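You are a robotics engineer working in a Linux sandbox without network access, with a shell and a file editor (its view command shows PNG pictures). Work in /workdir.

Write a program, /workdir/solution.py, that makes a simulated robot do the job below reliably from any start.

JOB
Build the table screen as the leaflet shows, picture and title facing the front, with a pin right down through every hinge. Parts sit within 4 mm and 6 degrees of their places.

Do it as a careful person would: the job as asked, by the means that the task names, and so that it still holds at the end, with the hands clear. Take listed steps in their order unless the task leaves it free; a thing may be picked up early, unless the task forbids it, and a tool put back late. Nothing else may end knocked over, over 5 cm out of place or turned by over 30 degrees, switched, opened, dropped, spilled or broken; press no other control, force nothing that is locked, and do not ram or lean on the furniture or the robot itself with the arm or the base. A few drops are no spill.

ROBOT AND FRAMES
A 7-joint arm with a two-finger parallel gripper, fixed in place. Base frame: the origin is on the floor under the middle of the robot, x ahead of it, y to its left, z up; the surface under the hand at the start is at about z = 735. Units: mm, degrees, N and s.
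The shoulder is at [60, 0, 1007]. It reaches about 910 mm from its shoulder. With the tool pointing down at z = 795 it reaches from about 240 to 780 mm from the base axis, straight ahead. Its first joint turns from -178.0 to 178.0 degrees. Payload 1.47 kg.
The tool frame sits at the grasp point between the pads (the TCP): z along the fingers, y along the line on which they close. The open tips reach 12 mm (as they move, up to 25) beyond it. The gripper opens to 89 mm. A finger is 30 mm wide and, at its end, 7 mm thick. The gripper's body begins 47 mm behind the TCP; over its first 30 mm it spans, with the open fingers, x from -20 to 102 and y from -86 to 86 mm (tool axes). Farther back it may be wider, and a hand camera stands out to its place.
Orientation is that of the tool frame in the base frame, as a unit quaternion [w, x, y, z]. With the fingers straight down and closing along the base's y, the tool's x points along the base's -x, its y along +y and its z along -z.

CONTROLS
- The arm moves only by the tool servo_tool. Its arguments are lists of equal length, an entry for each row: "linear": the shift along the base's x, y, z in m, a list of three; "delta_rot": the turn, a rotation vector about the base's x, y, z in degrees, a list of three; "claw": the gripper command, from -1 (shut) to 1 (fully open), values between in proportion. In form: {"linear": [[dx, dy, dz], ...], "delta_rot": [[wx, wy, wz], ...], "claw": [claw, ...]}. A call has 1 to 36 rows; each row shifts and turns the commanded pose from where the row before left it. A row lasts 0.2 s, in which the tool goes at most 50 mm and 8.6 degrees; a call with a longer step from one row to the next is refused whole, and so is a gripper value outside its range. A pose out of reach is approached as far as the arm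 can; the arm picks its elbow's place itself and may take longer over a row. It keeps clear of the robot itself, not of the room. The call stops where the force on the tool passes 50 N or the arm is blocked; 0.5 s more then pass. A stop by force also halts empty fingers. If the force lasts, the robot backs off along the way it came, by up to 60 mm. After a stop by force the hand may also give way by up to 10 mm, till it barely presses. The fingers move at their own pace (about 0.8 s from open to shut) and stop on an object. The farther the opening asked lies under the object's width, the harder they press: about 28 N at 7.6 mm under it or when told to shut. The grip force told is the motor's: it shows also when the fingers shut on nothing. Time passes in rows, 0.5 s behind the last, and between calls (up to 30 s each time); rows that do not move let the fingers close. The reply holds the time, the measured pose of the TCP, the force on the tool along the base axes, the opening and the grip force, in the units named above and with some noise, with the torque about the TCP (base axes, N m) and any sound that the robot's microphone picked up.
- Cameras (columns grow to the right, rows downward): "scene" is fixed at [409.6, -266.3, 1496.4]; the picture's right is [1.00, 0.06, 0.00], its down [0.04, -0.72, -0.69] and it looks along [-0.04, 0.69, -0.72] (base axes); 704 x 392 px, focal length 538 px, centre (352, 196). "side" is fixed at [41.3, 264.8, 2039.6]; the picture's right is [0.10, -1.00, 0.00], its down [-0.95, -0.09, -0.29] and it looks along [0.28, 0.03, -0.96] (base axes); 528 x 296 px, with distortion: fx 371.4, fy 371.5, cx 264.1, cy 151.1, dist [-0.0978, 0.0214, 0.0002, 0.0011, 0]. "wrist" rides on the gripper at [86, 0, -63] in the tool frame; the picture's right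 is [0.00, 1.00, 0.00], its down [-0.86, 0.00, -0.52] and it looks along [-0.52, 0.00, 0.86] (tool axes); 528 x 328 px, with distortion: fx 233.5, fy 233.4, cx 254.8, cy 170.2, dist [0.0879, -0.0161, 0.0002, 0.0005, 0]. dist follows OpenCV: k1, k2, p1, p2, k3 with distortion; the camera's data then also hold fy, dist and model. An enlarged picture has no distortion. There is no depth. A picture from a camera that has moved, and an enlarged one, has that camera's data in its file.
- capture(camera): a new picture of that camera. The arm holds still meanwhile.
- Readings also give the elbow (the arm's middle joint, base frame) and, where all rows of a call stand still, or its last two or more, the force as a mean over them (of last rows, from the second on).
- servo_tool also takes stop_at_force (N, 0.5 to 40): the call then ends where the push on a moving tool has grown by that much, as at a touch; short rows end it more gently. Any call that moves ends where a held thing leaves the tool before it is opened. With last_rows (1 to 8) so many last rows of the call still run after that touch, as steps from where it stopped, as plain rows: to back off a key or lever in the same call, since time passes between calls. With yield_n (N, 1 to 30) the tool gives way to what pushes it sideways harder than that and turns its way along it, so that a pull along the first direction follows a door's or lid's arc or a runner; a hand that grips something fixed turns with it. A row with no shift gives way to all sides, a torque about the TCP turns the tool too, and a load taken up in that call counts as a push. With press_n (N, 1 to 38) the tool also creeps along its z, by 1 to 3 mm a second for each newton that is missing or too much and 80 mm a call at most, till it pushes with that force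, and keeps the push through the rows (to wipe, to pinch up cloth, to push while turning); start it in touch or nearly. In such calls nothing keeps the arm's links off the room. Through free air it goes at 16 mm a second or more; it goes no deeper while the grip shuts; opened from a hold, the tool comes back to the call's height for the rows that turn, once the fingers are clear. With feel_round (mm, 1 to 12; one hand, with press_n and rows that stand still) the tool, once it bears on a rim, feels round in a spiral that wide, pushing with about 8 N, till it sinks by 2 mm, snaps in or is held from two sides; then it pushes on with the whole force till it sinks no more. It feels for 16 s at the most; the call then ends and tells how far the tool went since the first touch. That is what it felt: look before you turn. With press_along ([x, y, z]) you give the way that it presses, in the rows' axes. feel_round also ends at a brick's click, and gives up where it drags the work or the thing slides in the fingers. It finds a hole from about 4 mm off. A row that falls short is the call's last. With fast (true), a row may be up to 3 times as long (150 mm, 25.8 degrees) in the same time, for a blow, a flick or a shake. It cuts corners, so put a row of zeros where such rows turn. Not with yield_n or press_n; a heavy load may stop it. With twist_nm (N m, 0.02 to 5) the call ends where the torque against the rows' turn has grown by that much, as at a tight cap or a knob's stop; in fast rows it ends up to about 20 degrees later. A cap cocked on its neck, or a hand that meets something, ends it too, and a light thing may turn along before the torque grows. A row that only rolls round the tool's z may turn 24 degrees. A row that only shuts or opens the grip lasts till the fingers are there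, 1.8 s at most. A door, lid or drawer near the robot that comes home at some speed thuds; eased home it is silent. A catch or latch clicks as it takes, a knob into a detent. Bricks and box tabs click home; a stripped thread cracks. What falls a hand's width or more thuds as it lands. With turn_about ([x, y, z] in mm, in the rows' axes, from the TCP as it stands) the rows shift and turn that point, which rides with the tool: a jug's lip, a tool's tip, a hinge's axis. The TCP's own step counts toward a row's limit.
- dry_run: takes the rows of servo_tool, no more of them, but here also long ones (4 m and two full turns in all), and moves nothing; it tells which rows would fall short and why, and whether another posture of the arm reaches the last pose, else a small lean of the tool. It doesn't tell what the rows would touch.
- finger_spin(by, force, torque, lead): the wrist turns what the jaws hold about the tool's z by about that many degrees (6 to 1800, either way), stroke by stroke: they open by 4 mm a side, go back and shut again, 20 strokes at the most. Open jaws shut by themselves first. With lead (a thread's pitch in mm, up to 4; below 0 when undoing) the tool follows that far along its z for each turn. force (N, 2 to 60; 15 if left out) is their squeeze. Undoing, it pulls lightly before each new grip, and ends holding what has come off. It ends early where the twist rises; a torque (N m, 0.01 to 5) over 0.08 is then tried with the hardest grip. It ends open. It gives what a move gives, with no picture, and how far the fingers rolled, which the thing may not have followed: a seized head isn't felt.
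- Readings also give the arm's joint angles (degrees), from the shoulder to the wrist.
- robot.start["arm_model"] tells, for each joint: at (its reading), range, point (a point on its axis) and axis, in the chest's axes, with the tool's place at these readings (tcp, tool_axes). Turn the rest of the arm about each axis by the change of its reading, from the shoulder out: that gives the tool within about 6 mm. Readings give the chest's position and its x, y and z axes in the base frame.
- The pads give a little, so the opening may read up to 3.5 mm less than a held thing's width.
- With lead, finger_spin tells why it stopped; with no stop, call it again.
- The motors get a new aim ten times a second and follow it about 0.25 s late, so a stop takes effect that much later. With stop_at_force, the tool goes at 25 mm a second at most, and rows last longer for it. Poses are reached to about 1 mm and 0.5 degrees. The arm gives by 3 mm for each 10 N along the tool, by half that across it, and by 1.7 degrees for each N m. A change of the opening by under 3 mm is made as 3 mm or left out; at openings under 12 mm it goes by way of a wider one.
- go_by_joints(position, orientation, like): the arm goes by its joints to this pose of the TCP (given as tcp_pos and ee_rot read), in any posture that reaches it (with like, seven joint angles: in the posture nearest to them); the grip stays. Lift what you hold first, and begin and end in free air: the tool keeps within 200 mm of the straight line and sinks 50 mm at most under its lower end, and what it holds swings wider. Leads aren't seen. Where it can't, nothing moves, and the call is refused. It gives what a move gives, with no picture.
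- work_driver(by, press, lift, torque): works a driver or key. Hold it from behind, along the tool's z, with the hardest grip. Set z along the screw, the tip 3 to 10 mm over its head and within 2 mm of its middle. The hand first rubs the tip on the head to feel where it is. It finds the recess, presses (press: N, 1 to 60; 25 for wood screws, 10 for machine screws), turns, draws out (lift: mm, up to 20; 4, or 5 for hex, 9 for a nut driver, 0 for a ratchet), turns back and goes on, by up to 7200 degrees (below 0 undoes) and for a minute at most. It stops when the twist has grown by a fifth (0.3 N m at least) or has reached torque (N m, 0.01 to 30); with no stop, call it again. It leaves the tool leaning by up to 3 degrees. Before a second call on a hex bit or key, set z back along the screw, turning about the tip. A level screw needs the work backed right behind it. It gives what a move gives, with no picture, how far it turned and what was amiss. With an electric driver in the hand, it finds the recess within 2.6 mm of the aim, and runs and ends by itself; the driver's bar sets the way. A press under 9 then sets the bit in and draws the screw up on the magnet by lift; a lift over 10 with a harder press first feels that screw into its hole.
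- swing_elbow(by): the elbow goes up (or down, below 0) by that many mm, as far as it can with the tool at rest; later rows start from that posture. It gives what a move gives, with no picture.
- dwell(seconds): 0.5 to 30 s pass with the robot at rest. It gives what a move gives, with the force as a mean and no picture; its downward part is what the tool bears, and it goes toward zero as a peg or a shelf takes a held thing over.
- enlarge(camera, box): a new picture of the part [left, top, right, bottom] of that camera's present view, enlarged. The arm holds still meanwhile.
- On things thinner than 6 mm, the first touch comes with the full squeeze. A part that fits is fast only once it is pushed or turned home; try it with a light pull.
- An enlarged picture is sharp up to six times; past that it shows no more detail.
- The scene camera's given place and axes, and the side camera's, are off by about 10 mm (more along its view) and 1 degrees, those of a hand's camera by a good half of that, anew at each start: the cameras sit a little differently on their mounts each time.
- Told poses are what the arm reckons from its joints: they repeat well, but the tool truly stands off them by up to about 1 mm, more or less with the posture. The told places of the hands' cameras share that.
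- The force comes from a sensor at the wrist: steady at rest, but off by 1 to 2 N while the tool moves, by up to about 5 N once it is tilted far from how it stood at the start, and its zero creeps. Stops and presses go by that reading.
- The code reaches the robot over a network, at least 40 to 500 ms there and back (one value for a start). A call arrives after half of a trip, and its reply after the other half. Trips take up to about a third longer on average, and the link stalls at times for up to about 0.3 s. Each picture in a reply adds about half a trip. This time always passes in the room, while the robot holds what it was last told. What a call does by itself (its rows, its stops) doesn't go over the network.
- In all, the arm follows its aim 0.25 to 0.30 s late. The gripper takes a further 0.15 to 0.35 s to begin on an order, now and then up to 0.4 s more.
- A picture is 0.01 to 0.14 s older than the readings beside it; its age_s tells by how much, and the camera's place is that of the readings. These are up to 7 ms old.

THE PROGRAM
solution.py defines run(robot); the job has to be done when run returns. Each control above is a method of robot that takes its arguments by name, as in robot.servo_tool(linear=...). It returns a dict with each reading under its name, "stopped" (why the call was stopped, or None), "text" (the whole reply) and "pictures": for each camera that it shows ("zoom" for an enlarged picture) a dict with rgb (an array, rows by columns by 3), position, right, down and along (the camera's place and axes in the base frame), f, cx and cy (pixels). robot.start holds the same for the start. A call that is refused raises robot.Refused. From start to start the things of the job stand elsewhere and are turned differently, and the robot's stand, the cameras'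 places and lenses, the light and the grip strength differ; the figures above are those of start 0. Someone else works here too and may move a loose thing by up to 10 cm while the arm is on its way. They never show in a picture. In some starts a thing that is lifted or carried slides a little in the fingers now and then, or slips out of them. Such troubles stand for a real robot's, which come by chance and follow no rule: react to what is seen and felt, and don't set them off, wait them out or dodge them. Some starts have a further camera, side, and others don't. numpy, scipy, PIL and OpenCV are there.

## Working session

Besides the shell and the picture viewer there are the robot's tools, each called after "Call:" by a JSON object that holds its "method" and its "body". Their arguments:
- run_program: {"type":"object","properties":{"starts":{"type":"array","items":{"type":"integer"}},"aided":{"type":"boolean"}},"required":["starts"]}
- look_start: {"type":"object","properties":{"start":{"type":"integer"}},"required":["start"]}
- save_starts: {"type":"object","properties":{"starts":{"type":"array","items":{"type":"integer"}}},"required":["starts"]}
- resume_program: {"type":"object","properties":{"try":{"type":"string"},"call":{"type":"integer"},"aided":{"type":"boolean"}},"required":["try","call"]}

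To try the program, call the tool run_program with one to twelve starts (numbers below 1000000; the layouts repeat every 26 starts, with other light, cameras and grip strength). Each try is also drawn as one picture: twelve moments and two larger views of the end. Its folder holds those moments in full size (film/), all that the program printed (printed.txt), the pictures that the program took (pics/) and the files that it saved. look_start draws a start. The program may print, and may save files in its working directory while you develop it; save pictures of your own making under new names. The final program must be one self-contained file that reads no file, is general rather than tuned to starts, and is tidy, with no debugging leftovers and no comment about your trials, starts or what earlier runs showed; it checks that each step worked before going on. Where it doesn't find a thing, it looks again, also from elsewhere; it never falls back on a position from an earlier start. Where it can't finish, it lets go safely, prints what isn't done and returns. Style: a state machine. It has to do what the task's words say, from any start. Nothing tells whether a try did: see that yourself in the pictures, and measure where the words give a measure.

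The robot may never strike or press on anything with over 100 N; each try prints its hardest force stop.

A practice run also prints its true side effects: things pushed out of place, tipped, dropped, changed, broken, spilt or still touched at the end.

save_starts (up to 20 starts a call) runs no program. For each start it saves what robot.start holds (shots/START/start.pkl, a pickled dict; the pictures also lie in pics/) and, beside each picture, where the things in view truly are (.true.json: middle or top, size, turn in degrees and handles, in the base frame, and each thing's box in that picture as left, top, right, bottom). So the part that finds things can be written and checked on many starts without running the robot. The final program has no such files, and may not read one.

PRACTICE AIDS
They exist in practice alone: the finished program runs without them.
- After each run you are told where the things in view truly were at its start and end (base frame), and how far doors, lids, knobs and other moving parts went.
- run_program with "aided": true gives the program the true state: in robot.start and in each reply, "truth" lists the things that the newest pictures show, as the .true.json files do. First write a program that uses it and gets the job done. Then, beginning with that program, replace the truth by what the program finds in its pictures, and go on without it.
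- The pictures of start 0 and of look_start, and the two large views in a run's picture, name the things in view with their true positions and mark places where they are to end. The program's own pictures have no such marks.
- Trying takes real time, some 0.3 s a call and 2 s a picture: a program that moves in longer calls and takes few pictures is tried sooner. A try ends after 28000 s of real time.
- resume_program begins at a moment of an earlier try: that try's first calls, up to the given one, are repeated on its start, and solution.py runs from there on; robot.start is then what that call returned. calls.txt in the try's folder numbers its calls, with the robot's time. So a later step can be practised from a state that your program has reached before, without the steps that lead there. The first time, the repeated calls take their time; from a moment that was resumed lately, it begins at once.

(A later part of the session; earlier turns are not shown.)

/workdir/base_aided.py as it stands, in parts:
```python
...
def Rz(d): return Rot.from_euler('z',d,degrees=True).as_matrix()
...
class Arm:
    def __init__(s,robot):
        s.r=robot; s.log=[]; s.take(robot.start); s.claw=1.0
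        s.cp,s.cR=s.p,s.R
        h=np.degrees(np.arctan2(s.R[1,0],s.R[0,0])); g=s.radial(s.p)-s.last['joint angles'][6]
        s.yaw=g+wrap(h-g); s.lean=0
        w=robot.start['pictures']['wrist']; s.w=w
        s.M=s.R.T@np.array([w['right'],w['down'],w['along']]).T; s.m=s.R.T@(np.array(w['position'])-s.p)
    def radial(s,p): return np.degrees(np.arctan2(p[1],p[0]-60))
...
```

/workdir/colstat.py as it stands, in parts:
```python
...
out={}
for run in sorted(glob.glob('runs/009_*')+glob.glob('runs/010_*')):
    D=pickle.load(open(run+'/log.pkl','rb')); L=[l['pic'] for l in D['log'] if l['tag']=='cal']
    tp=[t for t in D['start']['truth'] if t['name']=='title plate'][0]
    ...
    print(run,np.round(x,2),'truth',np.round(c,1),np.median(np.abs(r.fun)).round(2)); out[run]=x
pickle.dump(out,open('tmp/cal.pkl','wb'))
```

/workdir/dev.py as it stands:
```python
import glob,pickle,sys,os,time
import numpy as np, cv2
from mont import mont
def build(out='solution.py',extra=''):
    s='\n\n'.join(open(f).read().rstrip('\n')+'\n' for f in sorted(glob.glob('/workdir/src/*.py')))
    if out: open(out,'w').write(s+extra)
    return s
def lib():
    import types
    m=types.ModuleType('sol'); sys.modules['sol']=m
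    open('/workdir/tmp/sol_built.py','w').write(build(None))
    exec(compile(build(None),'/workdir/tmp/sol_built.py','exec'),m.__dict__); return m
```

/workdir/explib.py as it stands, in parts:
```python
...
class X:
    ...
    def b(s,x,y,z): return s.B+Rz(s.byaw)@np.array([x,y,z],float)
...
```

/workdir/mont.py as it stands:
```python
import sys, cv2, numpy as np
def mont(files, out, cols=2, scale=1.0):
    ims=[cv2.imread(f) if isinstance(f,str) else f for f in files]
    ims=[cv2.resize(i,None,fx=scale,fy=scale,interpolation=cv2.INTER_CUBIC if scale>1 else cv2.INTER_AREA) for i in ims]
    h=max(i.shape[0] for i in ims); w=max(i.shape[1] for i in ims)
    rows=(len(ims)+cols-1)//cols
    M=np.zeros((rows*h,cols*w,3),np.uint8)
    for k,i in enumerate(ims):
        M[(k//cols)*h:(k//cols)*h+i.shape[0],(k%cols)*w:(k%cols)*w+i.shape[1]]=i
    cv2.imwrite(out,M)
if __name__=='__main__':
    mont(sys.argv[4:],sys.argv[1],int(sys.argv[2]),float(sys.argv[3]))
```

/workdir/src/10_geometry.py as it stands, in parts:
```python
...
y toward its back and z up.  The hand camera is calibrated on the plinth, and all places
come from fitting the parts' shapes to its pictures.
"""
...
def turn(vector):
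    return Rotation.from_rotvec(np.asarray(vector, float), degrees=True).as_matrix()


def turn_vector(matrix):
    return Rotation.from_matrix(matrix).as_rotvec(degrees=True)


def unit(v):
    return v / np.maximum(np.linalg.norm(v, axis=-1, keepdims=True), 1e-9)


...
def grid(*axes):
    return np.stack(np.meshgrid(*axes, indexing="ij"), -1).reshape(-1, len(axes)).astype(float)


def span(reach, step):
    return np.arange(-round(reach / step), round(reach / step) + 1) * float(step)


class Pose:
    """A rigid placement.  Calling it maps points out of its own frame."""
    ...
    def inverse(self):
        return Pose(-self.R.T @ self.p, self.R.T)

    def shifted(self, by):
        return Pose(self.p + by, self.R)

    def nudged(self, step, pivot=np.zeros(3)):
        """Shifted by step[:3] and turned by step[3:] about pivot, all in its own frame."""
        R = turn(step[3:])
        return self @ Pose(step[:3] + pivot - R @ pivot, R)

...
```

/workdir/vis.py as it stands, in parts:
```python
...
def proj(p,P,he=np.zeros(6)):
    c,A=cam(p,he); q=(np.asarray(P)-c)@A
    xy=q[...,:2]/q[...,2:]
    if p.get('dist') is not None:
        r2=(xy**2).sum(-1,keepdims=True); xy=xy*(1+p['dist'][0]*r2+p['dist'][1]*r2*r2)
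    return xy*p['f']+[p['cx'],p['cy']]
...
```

View /workdir/tmp/a.png

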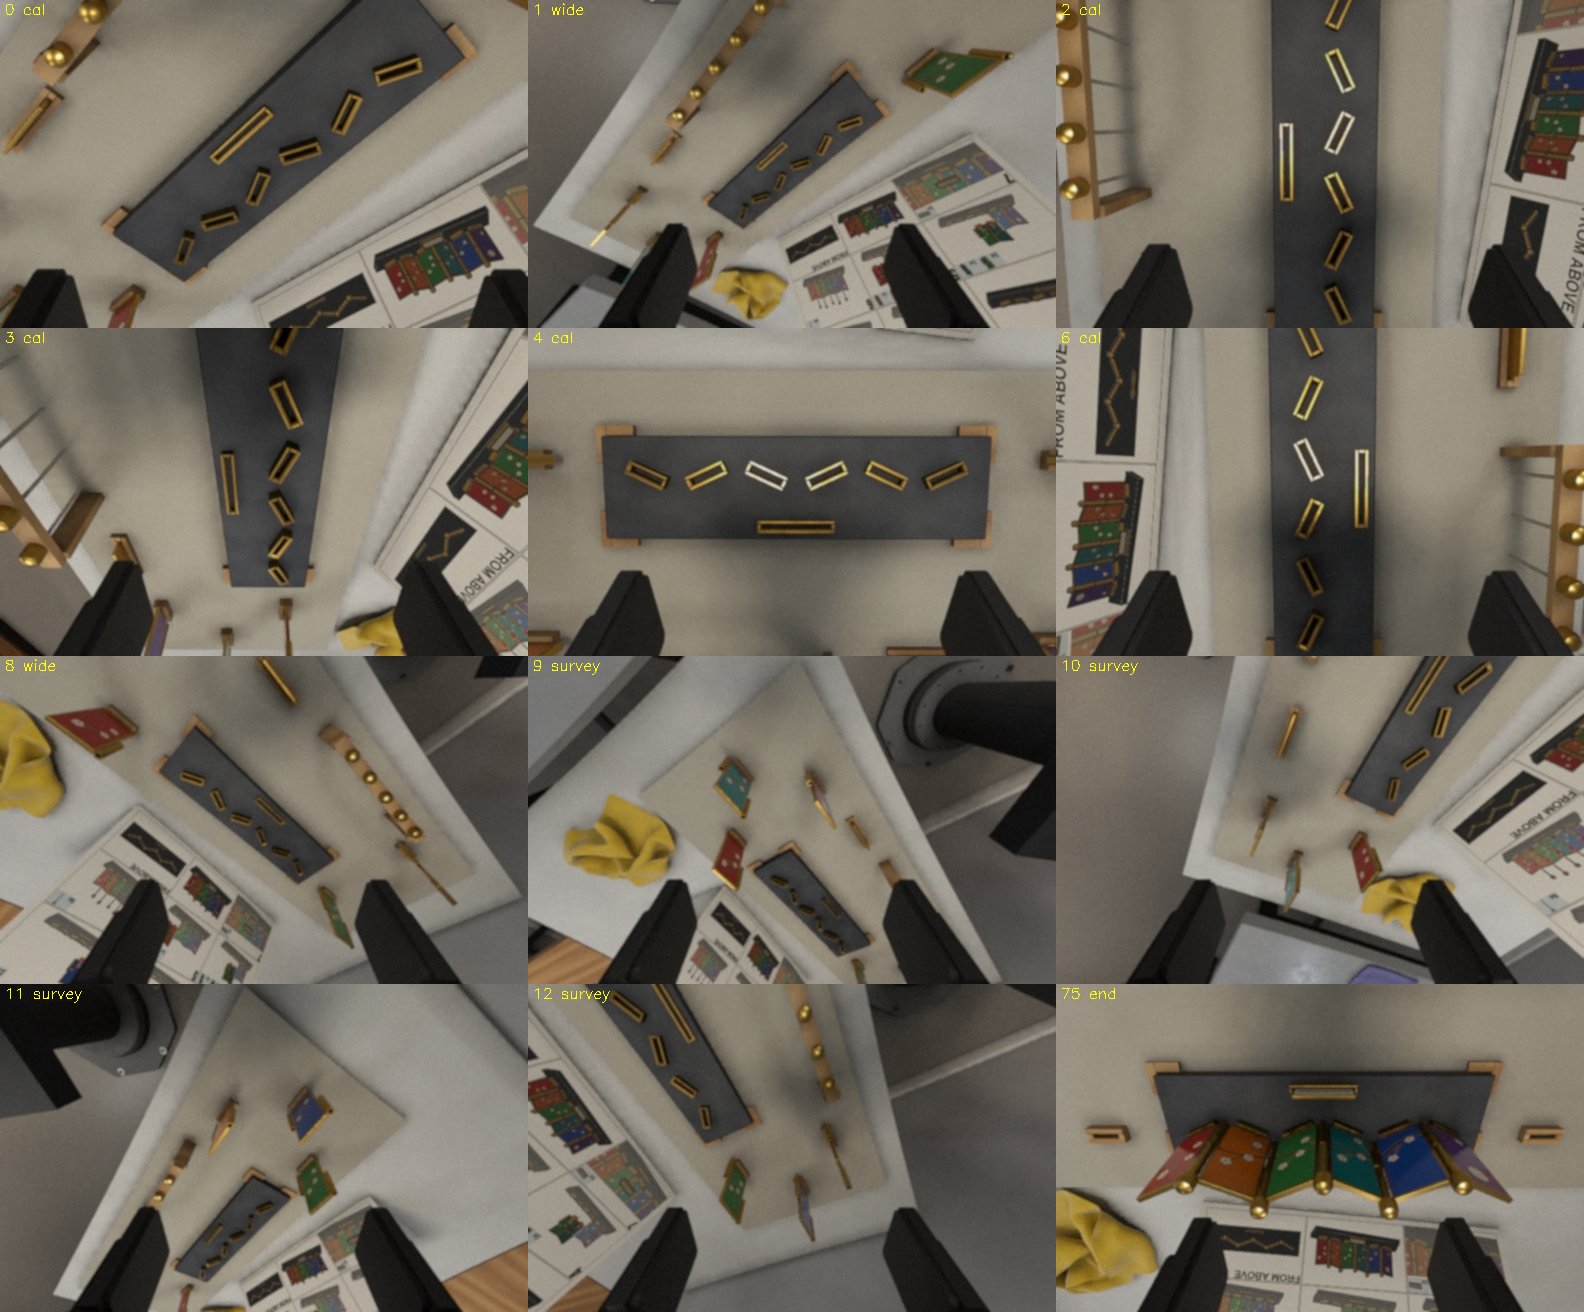

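View /workdir/tmp/b.png

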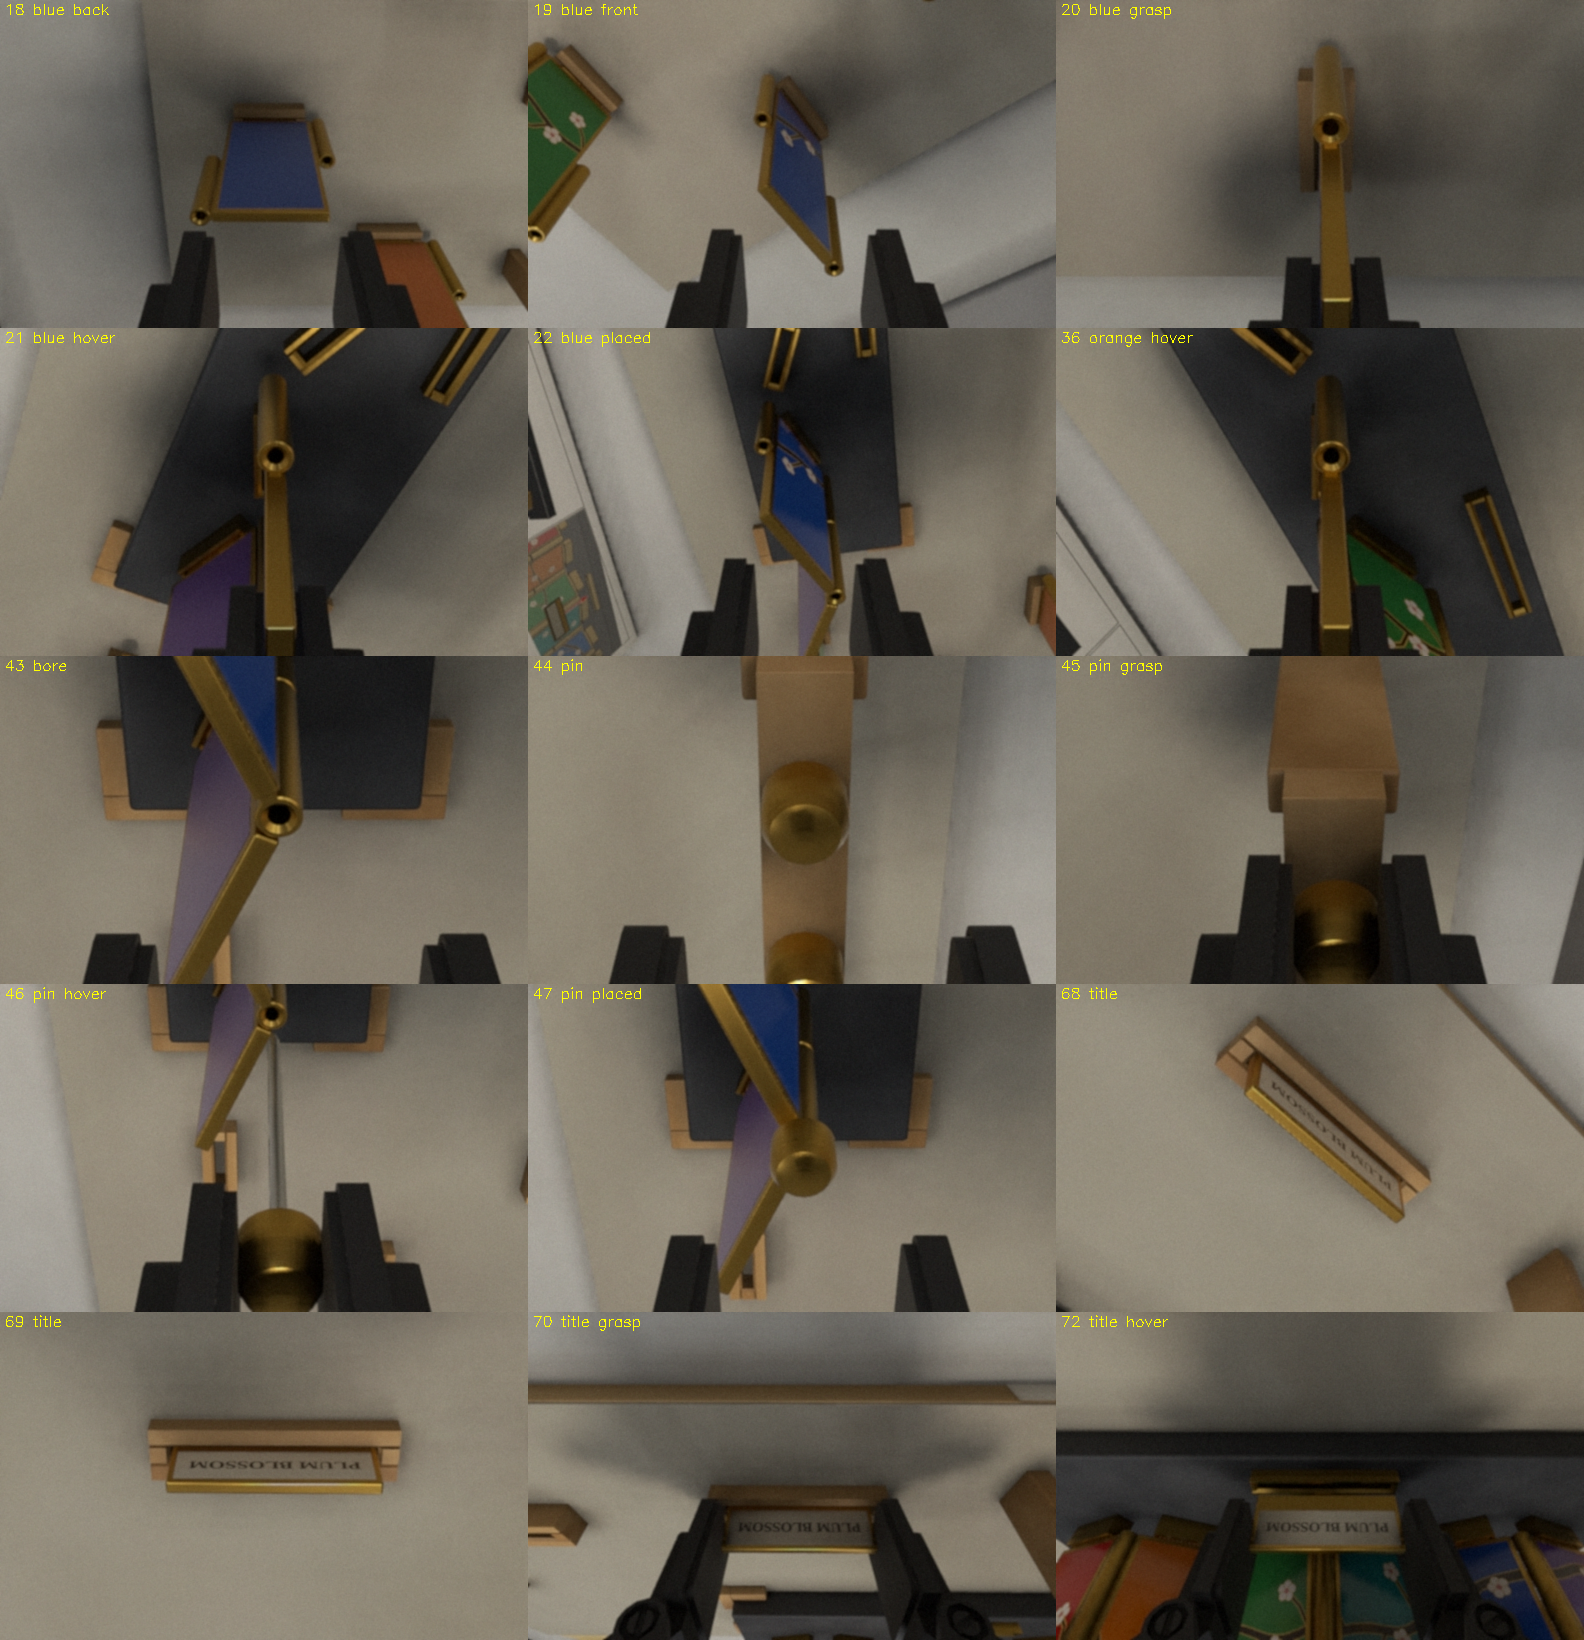

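```bash
cd /workdir; for d in runs/009_start1 runs/010_start*; do echo $d; grep -E "STOP|title gap|TEXT" $d/notes.txt | cut -c1-230 | tail -6; done; grep -h -A8 "dry" runs/00*/printed.txt | head -30 | cut -c1-400
```

```text
runs/009_start1
runs/010_start2
title gap 60.0 [([465.0, 393.0, 789.0], -45.0, 0)] [69.7, 24.1, -25.3, 121.0, 23.8, 23.7, 162.0] [138.1, 145.0, 1255.1]
runs/010_start3
   STOP/short 221.3 22.5 0.5  [ 0.3  0.1 -1.1] [76.3, 61.7, -37.1, 21.8, 33.0, 100.2, 108.6]
   TEXT 221.3 ['out of reach, approached as far as the arm can: row 6 (row 6: the arm is stretched; short by 16.0 mm and 0.0 degrees)']
title gap 60.0 [([431.0, 428.0, 790.0], -45.0, 0)] [103.9, 38.5, -57.0, 117.7, 55.2, 34.9, 147.2] [54.1, 209.2, 1218.1]
   STOP/short 534.5 2.5 0.3 stopped in row 13: the force on the tool changed by as much as was ask [-0.1 -0.7  0.5] [102.6, 39.7, -55.1, 117.5, 56.8, 33.9, 146.7]
runs/010_start4
   STOP/short 233.0 6.7 0.3 stopped in row 15: the force on the tool changed by as much as was ask [-0.3 -0.1  0.2] [61.9, 36.8, -33.4, 85.3, 21.7, 64.4, 44.3]
   STOP/short 278.3 8.2 0.2 stopped in row 16: the force on the tool changed by as much as was ask [ 0.  -0.4  0.6] [53.9, 37.8, -29.5, 82.1, 19.4, 65.2, 91.1]
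   STOP/short 310.9 45.3 0.5  [ 0.1 -0.4 -1. ] [18.3, 60.8, 3.6, 24.3, -3.6, 94.9, -115.5]
   TEXT 310.9 ['out of reach, approached as far as the arm can: row 5 (row 5: the arm is stretched; short by 21.0 mm and 0.0 degrees)']
title gap 60.1 [([501.0, 357.0, 790.0], -45.0, 0)] [60.5, 23.8, -21.4, 120.5, 23.7, 23.6, 156.1] [157.0, 132.0, 1255.0]
runs/010_start5
   STOP/short 198.0 31.9 19.0  [-0.6  0.1 -0.9] [61.8, 63.3, 3.9, 23.5, -6.4, 89.5, 37.3]
   TEXT 198.0 ['out of reach, approached as far as the arm can: row 23 (row 23: the arm is stretched; short by 5.0 mm and 2.0 degrees)']
   STOP/short 205.7 14.7 13.6  [-0.5  0.1 -0.7] [65.7, 62.6, -8.5, 26.1, 7.5, 91.4, 120.7]
   TEXT 205.7 ['out of reach, approached as far as the arm can: row 5 (row 5: the arm is stretched; short by 8.0 mm and 7.0 degrees)']
runs/010_start6
   STOP/short 247.8 23.3 0.3 stopped in row 7: the force on the tool changed by as much as was aske [ 0.3 -0.4  0.5] [48.2, 22.5, -13.7, 99.1, 6.1, 58.8, 52.3]
   STOP/short 294.1 14.4 0.5 stopped in row 11: the force on the tool changed by as much as was ask [0.2 0.  0.8] [43.5, 24.6, -14.5, 97.8, 7.4, 58.1, 96.5]
   STOP/short 341.3 4.3 0.3 stopped in row 16: the force on the tool changed by as much as was ask [ 0.  -0.4  0.5] [7.8, 29.3, 22.9, 93.9, -12.5, 59.3, -125.6]
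   STOP/short 562.1 10.7 0.6 stopped in row 15: the force on the tool changed by as much as was ask [ 0.5 -0.3 -0.5] [29.5, 13.3, 8.5, 132.9, -0.6, 18.4, 173.1]
title gap 60.0 [([465.0, 323.0, 801.0], -45.0, 1)] [29.5, 13.3, 8.5, 132.9, -0.6, 18.4, 173.1] [158.7, 64.9, 1279.9]
   STOP/short 564.9 25.5 0.5 stopped in row 7: the force on the tool changed by as much as was aske [ 0.  -0.8 -0.2] [29.4, 13.5, 8.6, 132.7, -0.2, 18.6, 172.5]
runs/010_start7
title gap 60.0 [([466.0, 393.0, 790.0], -45.0, 1)] [59.0, 22.4, -14.6, 121.6, 13.2, 22.2, 169.8] [153.0, 129.0, 1259.2]grep: runs/009_start1/notes.txt: No such file or directory
```

```bash
cd /workdir; cat > col2.py <<'EOF'
import pickle,glob,numpy as np,cv2
from vis import *
cal=pickle.load(open('tmp/cal.pkl','rb'))
pos=dict(purple=(250,-95),blue=(-330,-10),teal=(335,-10),green=(-245,80),orange=(-250,-95),red=(245,80))
import matplotlib; matplotlib.use('Agg')
EOF
python3 -c "import matplotlib; print(matplotlib.__version__)"; cat > col2.py <<'EOF'
import pickle,glob,numpy as np,cv2
from vis import *
cal=pickle.load(open('tmp/cal.pkl','rb'))
pos=dict(purple=(250,-95),blue=(-330,-10),teal=(335,-10),green=(-245,80),orange=(-250,-95),red=(245,80))
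W=np.zeros((700,700,3),np.uint8)+255
def put(c,col,r=2):
    l=np.log(c+3); u=l[0]-l[1]; v=l[2]-l[1]
    cv2.circle(W,(int(350+u*200),int(300-v*200)),r,col,-1)
cols=dict(purple=(160,0,160),blue=(255,0,0),teal=(160,160,0),green=(0,160,0),orange=(0,128,255),red=(0,0,255),brass=(0,200,200),wood=(40,70,110),board=(128,128,128),plinth=(0,0,0),pin=(0,120,120))
for k in range(-3,4):
    cv2.line(W,(350+100*k,0),(350+100*k,700),(220,220,220)); cv2.line(W,(0,300+100*k),(700,300+100*k),(220,220,220))
for run,x in cal.items():
    D=pickle.load(open(run+'/log.pkl','rb')); he=x[:6]; B=Rz(-45); O=x[6:9]+B@[0,-55,-30]; b=lambda P:O+np.array(P,float)@B.T
    def smp(p,P):
        uv=proj(p,b(P),he).astype(np.float32); g=cv2.GaussianBlur(p['rgb'],(0,0),1); return cv2.remap(g,uv[None,:,0],uv[None,:,1],1)[0].astype(float)
    p=D['log'][4]['pic']; wb=np.median(smp(p,[[xx,yy,0] for xx in range(-150,150,10) for yy in (-10,125)]),0); print(run,wb,np.median(smp(p,[[xx,40,17] for xx in range(-150,150,10)]),0)); wb=wb/wb.mean()
    for l in D['log']:
        t=l['tag'].split(); p=l['pic']
        if len(t)==2 and t[0] in pos and t[1] in('back','front'):
            X,Y=pos[t[0]]; s=2.5 if t[1]=='back' else -2.5
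            for z in (30,65,100):
                put(np.median(smp(p,[[X+a,Y+s,z+c] for a in range(-16,17,4) for c in (-8,0,8)]),0)/wb,cols[t[0]])
            put(np.median(smp(p,[[X+a,Y,112] for a in range(-16,17,4)]),0)/wb,cols['brass'])
            put(np.median(smp(p,[[X+a,Y+s*2.8,5] for a in range(-16,17,4)]),0)/wb,cols['wood'])
            put(np.median(smp(p,[[X+a,Y+s*10,0] for a in range(-16,17,4)]),0)/wb,cols['board'])
        if l['tag']=='pin':
            j=sum(1 for m in D['log'][:[id(q) for q in D['log']].index(id(l))] if m['tag']=='pin')
            for c in smp(p,[[12-38*j+a,-118+c,90] for a in(-4,0,4) for c in(-4,0,4)])[::2]: put(c/wb,cols['pin'],1)
            put(np.median(smp(p,[[12-38*j+a,-118,82] for a in range(12,20)]),0)/wb,cols['wood'])
        if l['tag']=='cal': put(np.median(smp(p,[[xx,40,17] for xx in range(-100,100,10)]),0)/wb,cols['plinth'])
cv2.imwrite('tmp/a.png',W)
EOF
python3 col2.py
```

```text
runs/009_start1 [148.  145.  133.5] [63.  64.5 67. ]
runs/010_start2 [144.  136.5 120.5] [63. 63. 62.]
runs/010_start3 [181. 170. 146.] [81.  78.5 74.5]
runs/010_start4 [161.5 152.  143. ] [74.  72.5 76.5]
runs/010_start5 [174.  156.5 136. ] [78.5 73.  70.5]
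runs/010_start6 [152.  148.5 139.5] [67.5 69.  74. ]
runs/010_start7 [131. 126. 115.] [58.  58.5 60.5]Traceback (most recent call last):
  File "<string>", line 1, in <module>
    import matplotlib; print(matplotlib.__version__)
    ^^^^^^^^^^^^^^^^^
ModuleNotFoundError: No module named 'matplotlib'
```

View /workdir/tmp/a.png

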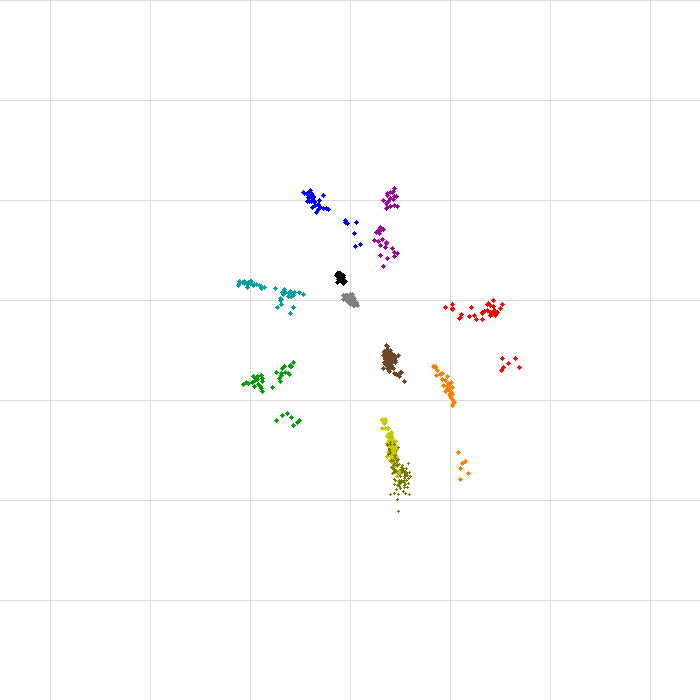

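```bash
cd /workdir; cat > src/20_shapes.py <<'EOF'
# ---------------------------------------------------------------- the parts

COLOURS = ("purple", "blue", "teal", "green", "orange", "red")   # the leaflet's order, from the left

# Hue of each material as (log R/G, log B/G), with the slate of the plinth as grey.
HUES = {
    "purple": [(0.25, 0.39), (0.22, 0.18)], "blue": [(-0.15, 0.41), (-0.02, 0.3)],
    "teal": [(-0.45, -0.03), (-0.25, -0.09)], "green": [(-0.42, -0.53), (-0.25, -0.5)],
    "orange": [(0.55, -0.56), (0.62, -0.94)], "red": [(0.75, -0.16), (0.5, -0.15)],
    "brass": [(0.25, -0.86), (0.22, -0.7)], "wood": [(0.24, -0.39), (0.3, -0.45)],
    "grey": [(0.05, -0.11), (0.0, 0.02)],
}

# The plinth's frame lies in the plane of the sockets' rims; the other frames are at the
# foot of a leaf or of the title, and under the head of a pin.
BOARD_LEVEL = -30.0
SOCKET_DEPTH, TITLE_SOCKET_DEPTH = 12.0, 7.0
LEAF_HEIGHT, KNUCKLE_X, KNUCKLE_SPLIT = 112.0, 28.0, 62.0
PIN_SHAFT, PIN_HEAD, PIN_RACK_HEIGHT = 79.0, 13.0, 82.0
SOCKETS = [Pose(((i - 2.5) * 50.75, 12, 0), turn((25 if i % 2 else -25) * EZ)) for i in range(6)]
TITLE_SOCKET = Pose((0, -33, -5))
LEAF_SEATS = [socket.shifted(-SOCKET_DEPTH * EZ) for socket in SOCKETS]
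PIN_SEATS = [Pose(seat((-KNUCKLE_X, 0, LEAF_HEIGHT))) for seat in LEAF_SEATS[1:]]
TITLE_SEAT = TITLE_SOCKET.shifted(-TITLE_SOCKET_DEPTH * EZ)


@dataclass
class Piece:
    """A convex set of points whose outline shows as a fall of `signal`."""
    points: np.ndarray
    signal: object
    facing: np.ndarray = None   # given for a flat mark, which shows from that side only


@dataclass
class Probe:
    """Points at which `signal` is high (weight above 0) or low (below 0)."""
    points: np.ndarray
    signal: str
    weight: float
    facing: np.ndarray = None


@dataclass
class Shape:
    pieces: list
    probes: list
    middle: np.ndarray
    radius: float
    flat: bool = False          # hard to tell when seen edge on


def rod(x, *profile):
    """A body of revolution about the upright through (x, 0), from (radius, z) pairs."""
    a = np.radians(np.arange(0, 360, 10))
    return np.vstack([np.c_[x + r * np.cos(a), r * np.sin(a), np.full(len(a), z)] for r, z in profile])


def border(half_x, half_y, step):
    """Points round a level rectangle."""
    xs, ys = (np.linspace(-h, h, max(2, int(2 * h / step) + 1)) for h in (half_x, half_y))
    return np.vstack([grid(xs, [-half_y, half_y], [0]), grid([-half_x, half_x], ys, [0])])


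def plinth_shape():
    rims = [(socket, 17.1, 5.64) for socket in SOCKETS] + [(TITLE_SOCKET, 33.1, 5.1)]
    slab = -13 * EZ
    return Shape(
        [Piece(at(grid([-x, x], [-y, y], [0])), "light", EZ) for at, x, y in rims],
        [Probe(border(178, 54, 25) + slab, "light", 1), Probe(border(163, 41, 25) + slab, "light", -1),
         Probe(np.vstack([at(border(x - 1, y - 1, 8)) for at, x, y in rims]), "light", 1),
         Probe(np.vstack([at(border(x + 5, y + 5, 10)) for at, x, y in rims[:6]]), "light", -1)],
        np.zeros(3), 180)


def leaf_shape(colour):
    metal = ("brass", "grey")
    pieces = [Piece(grid([-23, 23], [-2.5, 2.5], [13, LEAF_HEIGHT]), metal)]
    ring = np.vstack([grid([-26, 26], [0], np.linspace(20, 105, 6)), grid([-15, 0, 15], [0], [6, 118])])
    probes = [Probe(ring, colour, -1)]
    for side in (-1, 1):
        pieces.append(Piece(grid([-21, 21], [2.5 * side], [15, 110]), (colour, "brass"), side * EY))
        probes.append(Probe(grid([-18, 0, 18], [2.5 * side], np.linspace(20, 105, 6)), colour, 1, side * EY))
    upper, lower = (KNUCKLE_SPLIT + 1, LEAF_HEIGHT), (13, KNUCKLE_SPLIT)
    for x, (low, top), spare, there in ((-KNUCKLE_X, upper, lower, colour != COLOURS[0]),
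                                        (KNUCKLE_X, lower, upper, colour != COLOURS[-1])):
        if there:
            pieces += [Piece(rod(x, (4.1, low), (4.1, top)), metal), Piece(rod(x, (2.2, top - 1.2)), "dark", EZ)]
        probes += [Probe(grid([x * 1.04], [0], np.linspace(low + 6, top - 6, 5)), "brass", 0.2 if there else -0.1),
                   Probe(grid([x * 1.04], [0], np.linspace(spare[0] + 12, spare[1] - 12, 4)), "brass", -0.1)]
    return Shape(pieces, probes, 62 * EZ, 62, flat=True)


def pin_shape():
    head = rod(0, (7.5, 0), (7.5, 8), (7, 10), (5.5, 11.8), (3, 12.8), (0, PIN_HEAD))
    return Shape(
        [Piece(head, ("brass", "grey"))],
        [Probe(rod(0, (5, 3), (5, 9))[::4], "brass", 1), Probe(rod(0, (14, 6))[::2], "brass", -1)],
        6 * EZ, 12)


def title_shape():
    label = grid(np.linspace(-24, 24, 7), [-1.8], [13, 20])
    frame = np.vstack([grid(np.linspace(-27, 27, 9), [0], [24.5]), grid([-29, 29], [-1], [13, 17, 21])])
    ring = np.vstack([grid(np.linspace(-27, 27, 7), [3], [31]), grid([-35, 35], [0], [13, 19, 25])])
    return Shape(
        [Piece(grid([-29.75, 29.75], [-1.8, 1.8], [0, 25]), ("brass", "grey")),
         Piece(grid([-28, 28], [-1.8], [9, 23.5]), ("grey", "brass"), -EY)],
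        [Probe(frame, "brass", 0.7), Probe(ring, "brass", -1),
         Probe(label, "grey", 0.3, -EY), Probe(label * (1, -1, 1), "brass", 0.3, EY)],
        16 * EZ, 34, flat=True)


PLINTH, PIN, TITLE = plinth_shape(), pin_shape(), title_shape()
EOF
cat > src/30_vision.py <<'EOF'
# ---------------------------------------------------------------- vision

def told_pose(picture):
    axes = np.array([picture["right"], picture["down"], picture["along"]], float).T
    return Pose(picture["position"], Rotation.from_matrix(axes).as_matrix())


class Camera:
    """What is known of a camera: its pose on its carrier and the hue that grey has in it."""

    def __init__(self, mount):
        self.mount, self.grey = mount, np.zeros(2)


class View:
    """One picture.  `carrier` is the pose of what the camera is mounted on."""

    def __init__(self, picture, camera, carrier=Pose(), gap=None):
        self.camera, self.carrier = camera, carrier
        self.f, self.centre = picture["f"], np.array([picture["cx"], picture["cy"]], float)
        rgb = np.ascontiguousarray(picture["rgb"])
        if picture.get("dist") is not None:
            matrix = np.array([[self.f, 0, self.centre[0]], [0, self.f, self.centre[1]], [0, 0, 1]])
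            maps = cv2.initUndistortRectifyMap(matrix, np.array(picture["dist"], float), None, matrix,
                                               rgb.shape[1::-1], cv2.CV_32FC1)
            rgb = cv2.remap(rgb, *maps, cv2.INTER_LINEAR, borderMode=cv2.BORDER_REPLICATE)
        self.rgb = cv2.GaussianBlur(rgb.astype(np.float32), (0, 0), 0.8) + 5
        self.maps = {}
        self.clear = np.zeros(rgb.shape[:2], np.uint8)
        self.clear[2:-2, 2:-2] = 1
        if gap is not None:
            for side in (-1, 1):
                for reach, width, outer in ((25.5, 15.5, 9), (8, 16, 18), (-10, 17, 32)):
                    self.hide(carrier(grid([-width, width], side * (gap / 2 + np.array([0.3, outer])), [-30, reach])))

    @property
    def pose(self):
        return self.carrier @ self.camera.mount

    def project(self, points, pose=None):
        pose = pose or self.pose
        q = (points - pose.p) @ pose.R
        return q[..., :2] / np.maximum(q[..., 2:], 5) * self.f + self.centre

    def on_level(self, pixels, z):
        """Where the rays through these pixels meet the level z."""
        rays = np.c_[(pixels - self.centre) / self.f, np.ones(len(pixels))] @ self.pose.R.T
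        return self.pose.p + rays * ((z - self.pose.p[2]) / np.minimum(rays[:, 2], -0.05))[:, None]

    def paint(self, image, points, value):
        hull = cv2.convexHull(self.project(points).clip(-3e4, 3e4).round().astype(np.int32))
        cv2.fillConvexPoly(image, hull, value)

    def hide(self, points):
        self.paint(self.clear, points, 0)

    def read(self, image, pixels):
        x = np.clip(pixels[..., 0] + 0.5, 0, image.shape[1] - 1).astype(np.intp)
        y = np.clip(pixels[..., 1] + 0.5, 0, image.shape[0] - 1).astype(np.intp)
        return image[y, x]

    def hue(self):
        return np.log(self.rgb[..., ::2] / self.rgb[..., 1:2]) - self.camera.grey.astype(np.float32)

    def map(self, signal):
        """An image of brightness, of a material's share, or of the hue between two materials."""
        if signal not in self.maps:
            if signal in ("light", "dark"):
                light = np.log(0.6 * self.rgb[..., 0] + 0.4 * self.rgb[..., 1])
                self.maps.update(light=light, dark=-light)
            elif signal in HUES:
                hue = self.hue()
                gaps = np.array([np.minimum(*(((hue - np.float32(h)) ** 2).sum(-1) for h in hues))
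                                 for hues in HUES.values()])
                shares = np.exp((gaps.min(0) - gaps) / 0.025)
                self.maps.update(zip(HUES, shares / shares.sum(0)))
            else:
                way = np.subtract(HUES[signal[0]][0], HUES[signal[1]][0])
                self.maps[signal] = self.hue() @ np.float32(way / (way @ way))
        return self.maps[signal]


def likeness(shape, views, places, axes):
    """How well the pictures agree with the shape at each of many poses; about 1 at best."""
    total, weight = np.zeros(len(places)), np.full(len(places), 0.1)
    axes = np.broadcast_to(axes, (len(places), 3, 3))
    for view in views:
        sight = np.einsum("ni,nij->nj", unit(view.pose.p - places - axes @ shape.middle), axes)
        score, shown = 0, 1
        for probe in shape.probes:
            pixels = view.project(places[:, None] + probe.points @ axes.transpose(0, 2, 1))
            clear = view.read(view.clear, pixels)
            count = clear.sum(1, dtype=float)
            mean = (view.read(view.map(probe.signal), pixels) * clear).sum(1) / np.maximum(count, 1)
            score = score + probe.weight * mean * (1 if probe.facing is None else sight @ probe.facing > 0)
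            if abs(probe.weight) >= 0.7:
                shown = np.minimum(shown, count / len(probe.points))
        trust = np.clip(2.5 * shown - 1, 0, 1) * (np.clip(4 * abs(sight[:, 1]) - 0.2, 0, 1) if shape.flat else 1)
        total, weight = total + trust * score, weight + trust
    return total / weight


def candidates(shape, views, spots, attitudes, count, apart):
    """The best distinct (likeness, pose) pairs with the shape's middle at one of `spots`."""
    if not len(spots):
        return []
    scores = np.array([likeness(shape, views, spots - R @ shape.middle, R) for R in attitudes])
    best, found = scores.max(0), []
    while len(found) < count and best.max() > 0.1:
        k = best.argmax()
        R = attitudes[scores[:, k].argmax()]
        found.append((best[k], Pose(spots[k] - R @ shape.middle, R)))
        best[np.linalg.norm(spots - spots[k], axis=1) < apart] = 0
    return found


def settle(shape, views, pose, spread):
    """Climbs to the likest pose nearby.  `spread` is the doubt in the shape's six freedoms."""
    random = np.random.default_rng(0)
    spread = np.array(spread, float) + 1e-3
    mean, cover = np.zeros(6), np.diag(spread ** 2)
    for _ in range(9):
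        steps = random.multivariate_normal(mean, cover, 700)
        axes = pose.R @ turn(steps[:, 3:])
        scores = likeness(shape, views, pose(shape.middle + steps[:, :3]) - axes @ shape.middle, axes)
        best = steps[np.argsort(scores - 0.002 * ((steps / spread) ** 2).sum(1))[-50:]]
        mean, cover = best.mean(0), 0.2 * cover + 0.8 * np.cov(best.T)
    pose = pose.nudged(mean, shape.middle)
    return float(likeness(shape, views, pose.p[None], pose.R)[0]), pose


def outline(piece, pose, view):
    """Points of the piece, in its own frame, along its outline, with the outward normals in the picture."""
    pixels = view.project(pose(piece.points))
    a = cv2.convexHull(pixels.astype(np.float32), returnPoints=False)[:, 0]
    b = np.roll(a, -1)
    sides = pixels[b] - pixels[a]
    ends = np.r_[0, np.cumsum(np.linalg.norm(sides, axis=1))]
    count = int(np.clip(ends[-1] / 4, 24, 120))
    at = np.interp((np.arange(count) + 0.5) / count * ends[-1], ends, np.arange(len(ends)))
    k, share = at.astype(int), at[:, None] % 1
    return piece.points[a[k]] * (1 - share) + piece.points[b[k]] * share, unit(sides[k, ::-1] * (1, -1))


@dataclass
class Edges:
    """Points of a shape with the places and normals of the edges found for them in one view."""
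    view: View
    points: np.ndarray
    pixels: np.ndarray
    normals: np.ndarray
    sought: int

    def misses(self, pose, camera=None):
        return ((self.view.project(pose(self.points), camera) - self.pixels) * self.normals).sum(1)


def find_edges(shape, pose, view, reach):
    """Looks for the shape's edges up to `reach` mm from where the pose puts them."""
    solid = np.zeros_like(view.clear)
    for piece in shape.pieces:
        if piece.facing is None:
            view.paint(solid, pose(piece.points), 1)
    eye, rows, sought = pose.inverse()(view.pose.p), [np.zeros((0, 7))], 0
    for piece in shape.pieces:
        sight = eye - piece.points.mean(0)
        if piece.facing is not None and unit(sight) @ piece.facing < 0.08:
            continue
        points, normals = outline(piece, pose, view)
        pixels = view.project(pose(points))
        width = reach * view.f / np.linalg.norm(sight) + 1.5
        steps = np.linspace(-width, width, 2 * int(1.5 * width) + 3)
        lines = pixels[:, None] + steps[:, None] * normals[:, None]
        shown = view.read(view.clear, pixels + 2 * normals) & view.read(view.clear, pixels)
        if piece.facing is None:
            shown &= 1 - view.read(solid, pixels + 3 * normals)
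        values = map_coordinates(view.map(piece.signal), [lines[..., 1], lines[..., 0]], order=1, mode="nearest")
        fall = -np.gradient(values, steps, axis=1) * view.read(view.clear, lines)
        k = (fall * (1 - 0.5 * (steps / width) ** 2))[:, 1:-1].argmax(1) + 1
        before, peak, after = (fall[np.arange(len(k)), k + d] for d in (-1, 0, 1))
        shift = steps[k] + (steps[1] - steps[0]) * np.clip(
            0.5 * (before - after) / np.minimum(before - 2 * peak + after, -1e-6), -1, 1)
        rows.append(np.c_[points, pixels + shift[:, None] * normals, normals][(shown > 0) & (peak > 0.05)])
        sought += int(shown.sum())
    rows = np.vstack(rows)
    return Edges(view, rows[:, :3], rows[:, 3:5], rows[:, 5:], sought)


def softened(misses):
    """Residuals whose squares grow only slowly beyond a pixel, so that stray edges do no harm."""
    return np.sign(misses) * np.sqrt(np.log1p(misses ** 2))


def fit(shape, views, pose, spread, reaches=(3, 1.5, 0.8), pivot=np.zeros(3)):
    """Aligns the shape's edges with the pictures.  Gives the share of edges that agree, and the pose."""
    spread, step = np.array(spread, float), np.zeros(6)
    for reach in reaches:
        found = [find_edges(shape, pose.nudged(step, pivot), view, reach) for view in views]
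        scale = max(1.0, reach)

        def residuals(x):
            at = pose.nudged(x, pivot)
            return np.concatenate([softened(edges.misses(at) / scale) for edges in found] + [x / spread])
        step = least_squares(residuals, step, x_scale=spread, max_nfev=25).x
    pose = pose.nudged(step, pivot)
    agreeing = sum((abs(edges.misses(pose)) < 1.5).sum() for edges in found)
    return agreeing / max(20, sum(edges.sought for edges in found)), pose


def calibrate(camera, sightings):
    """Finds the camera's true mount and the plinth's pose from (view, apparent pose) pairs."""
    told, first = camera.mount, sightings[0][1]
    start, x = Pose(first.p, turn(first.yaw * EZ)), np.zeros(10)
    found = [find_edges(PLINTH, pose, view, 0.8) for view, pose in sightings]

    def poses(x):
        return told.nudged(x[:6]), start.nudged(np.r_[x[6:9], 0, 0, x[9]])

    def misses(x):
        mount, plinth = poses(x)
        return np.concatenate([edges.misses(plinth, edges.view.carrier @ mount) for edges in found])
    for scale in (30, 3, 1, 1):
        x = least_squares(lambda x: np.r_[softened(misses(x) / scale), x[:3] / 50, x[3:6] / 5], x).x
        camera.mount, plinth = poses(x)
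        if scale < 30:
            found = [find_edges(PLINTH, plinth, view, 0.8) for view, _ in sightings]
    slate = plinth(grid(span(140, 4), [-20, -15, 34, 39], [-13]))
    hues = [view.read(view.hue(), view.project(slate))[view.read(view.clear, view.project(slate)) > 0]
            for view, _ in sightings]
    camera.grey = camera.grey + np.median(np.vstack(hues), axis=0)
    return (abs(misses(x)) < 1.5).sum() / sum(edges.sought for edges in found), plinth
EOF
cat > off.py <<'EOF'
import pickle,glob,time,sys,numpy as np,cv2
import dev
from mont import mont
S=dev.lib(); from sol import *
def load(run):
    D=pickle.load(open(run+'/log.pkl','rb')); st=D['start']; q=st['ee_rot']
    tool=Pose(st['tcp_pos'],Rotation.from_quat([*q[1:],q[0]]).as_matrix()); told=tool.inverse()@told_pose(st['pictures']['wrist'])
    cam=Camera(told)
    def view(l): return View(l['pic'],cam,Pose(l['tcp'],told_pose(l['pic']).R@told.R.T),l['gap'])
    return D,cam,view
def draw(v,items,sc=1,txt='',reach=0.8,mask=True):
    im=cv2.resize(np.clip(v.rgb[:,:,::-1]-5,0,255).astype(np.uint8),None,fx=sc,fy=sc,interpolation=cv2.INTER_CUBIC)
    if mask:
        for c in cv2.findContours(1-v.clear,cv2.RETR_LIST,cv2.CHAIN_APPROX_SIMPLE)[0]: cv2.polylines(im,[(c*sc).astype(np.int32)],True,(255,128,0),1)
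    for shape,pose in items:
        for pc in shape.pieces:
            if pc.facing is not None and unit(pose.inverse()(v.pose.p)-pc.points.mean(0))@pc.facing<0.08: continue
            for u in v.project(pose(outline(pc,pose,v)[0])): cv2.circle(im,tuple(int(x) for x in np.clip((u+0.5)*sc,-9,9999)),0,(0,0,255),-1)
        e=find_edges(shape,pose,v,reach)
        for u,m in zip(e.pixels,e.misses(pose)): cv2.circle(im,tuple(int(x) for x in (u+0.5)*sc),1 if sc>1.2 else 0,(0,255,0) if abs(m)<1.5 else (255,0,255),-1)
    cv2.putText(im,txt,(4,14),0,0.5,(0,255,255),1); return im
RUNS=sorted(glob.glob('runs/009_*')+glob.glob('runs/010_*'))
def true_plinth(D):
    T=D['start']['truth']; B=turn(-45*EZ)
    est=[np.array(t['centre'][:2])-(B@[x,y,0])[:2] for n,x,y in (('title',125,-110),('blue',-330,-10),('teal',335,-10),('green',-245,80),('orange',-250,-95),('purple',254.6,-95),('red',240.4,80)) for t in T if t['name'].startswith(n)]
    return Pose(np.r_[np.mean(est,0),777]+B@[0,55,0],B)
EOF
cat > t1.py <<'EOF'
from off import *
out={}; ims=[]
for run in RUNS:
    D,cam,view=load(run); tp=true_plinth(D); t0=time.time()
    V=[view(l) for l in D['log'] if l['tag']=='cal']; sg=[]; sc=[]
    for v in V:
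        s,p=settle(PLINTH,[v],tp.shifted([6,-5,3]),(9,9,8,0,0,1.5)); q,p=fit(PLINTH,[v],p,(9,9,9,1,1,2)); sg.append((v,p)); sc.append((round(s,2),round(q,2)))
    told=cam.mount; q,pl=calibrate(cam,sg); d=told.inverse()@cam.mount
    print(run,np.array(sc).T.tolist(),round(q,2),'err',tp.inverse()(pl.p).round(2),round(pl.yaw+45,2),'he',d.p.round(1),turn_vector(d.R).round(2),cam.grey.round(2),round(time.time()-t0,1))
    out[run]=(cam.mount.p,cam.mount.R,cam.grey,pl.p,pl.R)
    if run.endswith('2'): ims+=[draw(V[i],[(PLINTH,pl)],1.4) for i in (0,2,3,4)]
pickle.dump(out,open('tmp/cal2.pkl','wb')); mont(ims,'tmp/a.png',2)
EOF
python3 t1.py
```

```text
runs/009_start1 [[1.29, 1.26, 1.27, 1.26, 1.12, 1.21, 1.15], [1.0, 0.99, 0.99, 1.0, 1.0, 1.0, 1.0]] 0.99 err [ 0.1  -0.23  0.21] -0.43 he [-7.5  4.2 -3.9] [-0.31  0.03  0.89] [-0.03  0.03] 0.9
runs/010_start2 [[1.17, 1.21, 1.21, 1.21, 1.12, 1.21, 1.11], [0.92, 0.86, 0.92, 0.98, 1.0, 0.86, 0.99]] 0.91 err [0.09 0.51 0.78] -0.27 he [-1.2  1.5 -0.8] [-0.08 -0.37  0.24] [ 0. -0.] 0.8
runs/010_start3 [[1.22, 1.11, 1.27, 1.19, 1.11, 1.11, 1.1], [1.0, 0.98, 1.0, 1.0, 0.99, 0.99, 1.0]] 1.0 err [ 0.51 -0.06 -0.26] -0.41 he [ 3.5 -3.5  4.4] [ 0.09 -0.24  0.32] [ 0.02 -0.04] 0.8
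runs/010_start4 [[1.31, 1.18, 1.27, 1.24, 1.15, 1.15, 1.13], [1.0, 1.0, 1.0, 1.0, 0.98, 1.0, 1.0]] 1.0 err [-0.16 -0.63  0.11] -0.16 he [ 2.7 -3.3  6.9] [-0.44  0.12  0.54] [0.01 0.06] 0.7
runs/010_start5 [[1.29, 1.16, 1.32, 1.21, 1.14, 1.13, 1.15], [1.0, 1.0, 1.0, 1.0, 0.99, 1.0, 1.0]] 1.0 err [ 0.47  0.4  -0.52] -0.24 he [-5.8 -4.9 -4.4] [ 0.07 -0.28 -0.23] [ 0.06 -0.03] 0.7
runs/010_start6 [[1.24, 1.18, 1.22, 1.22, 1.1, 1.17, 1.1], [0.96, 0.97, 0.98, 1.0, 0.99, 0.98, 1.0]] 0.99 err [0.31 0.34 0.21] -0.5 he [ 0.9 -0.5 11.2] [0.16 0.15 0.33] [-0.03  0.06] 0.8
runs/010_start7 [[1.26, 1.22, 1.25, 1.27, 1.16, 1.2, 1.16], [1.0, 1.0, 1.0, 1.0, 0.99, 1.0, 1.0]] 1.0 err [-0.17  0.4  -0.31] -0.45 he [0.7 5.  3.6] [-0.36 -0.55  0.11] [-0.01  0.04] 0.7
```

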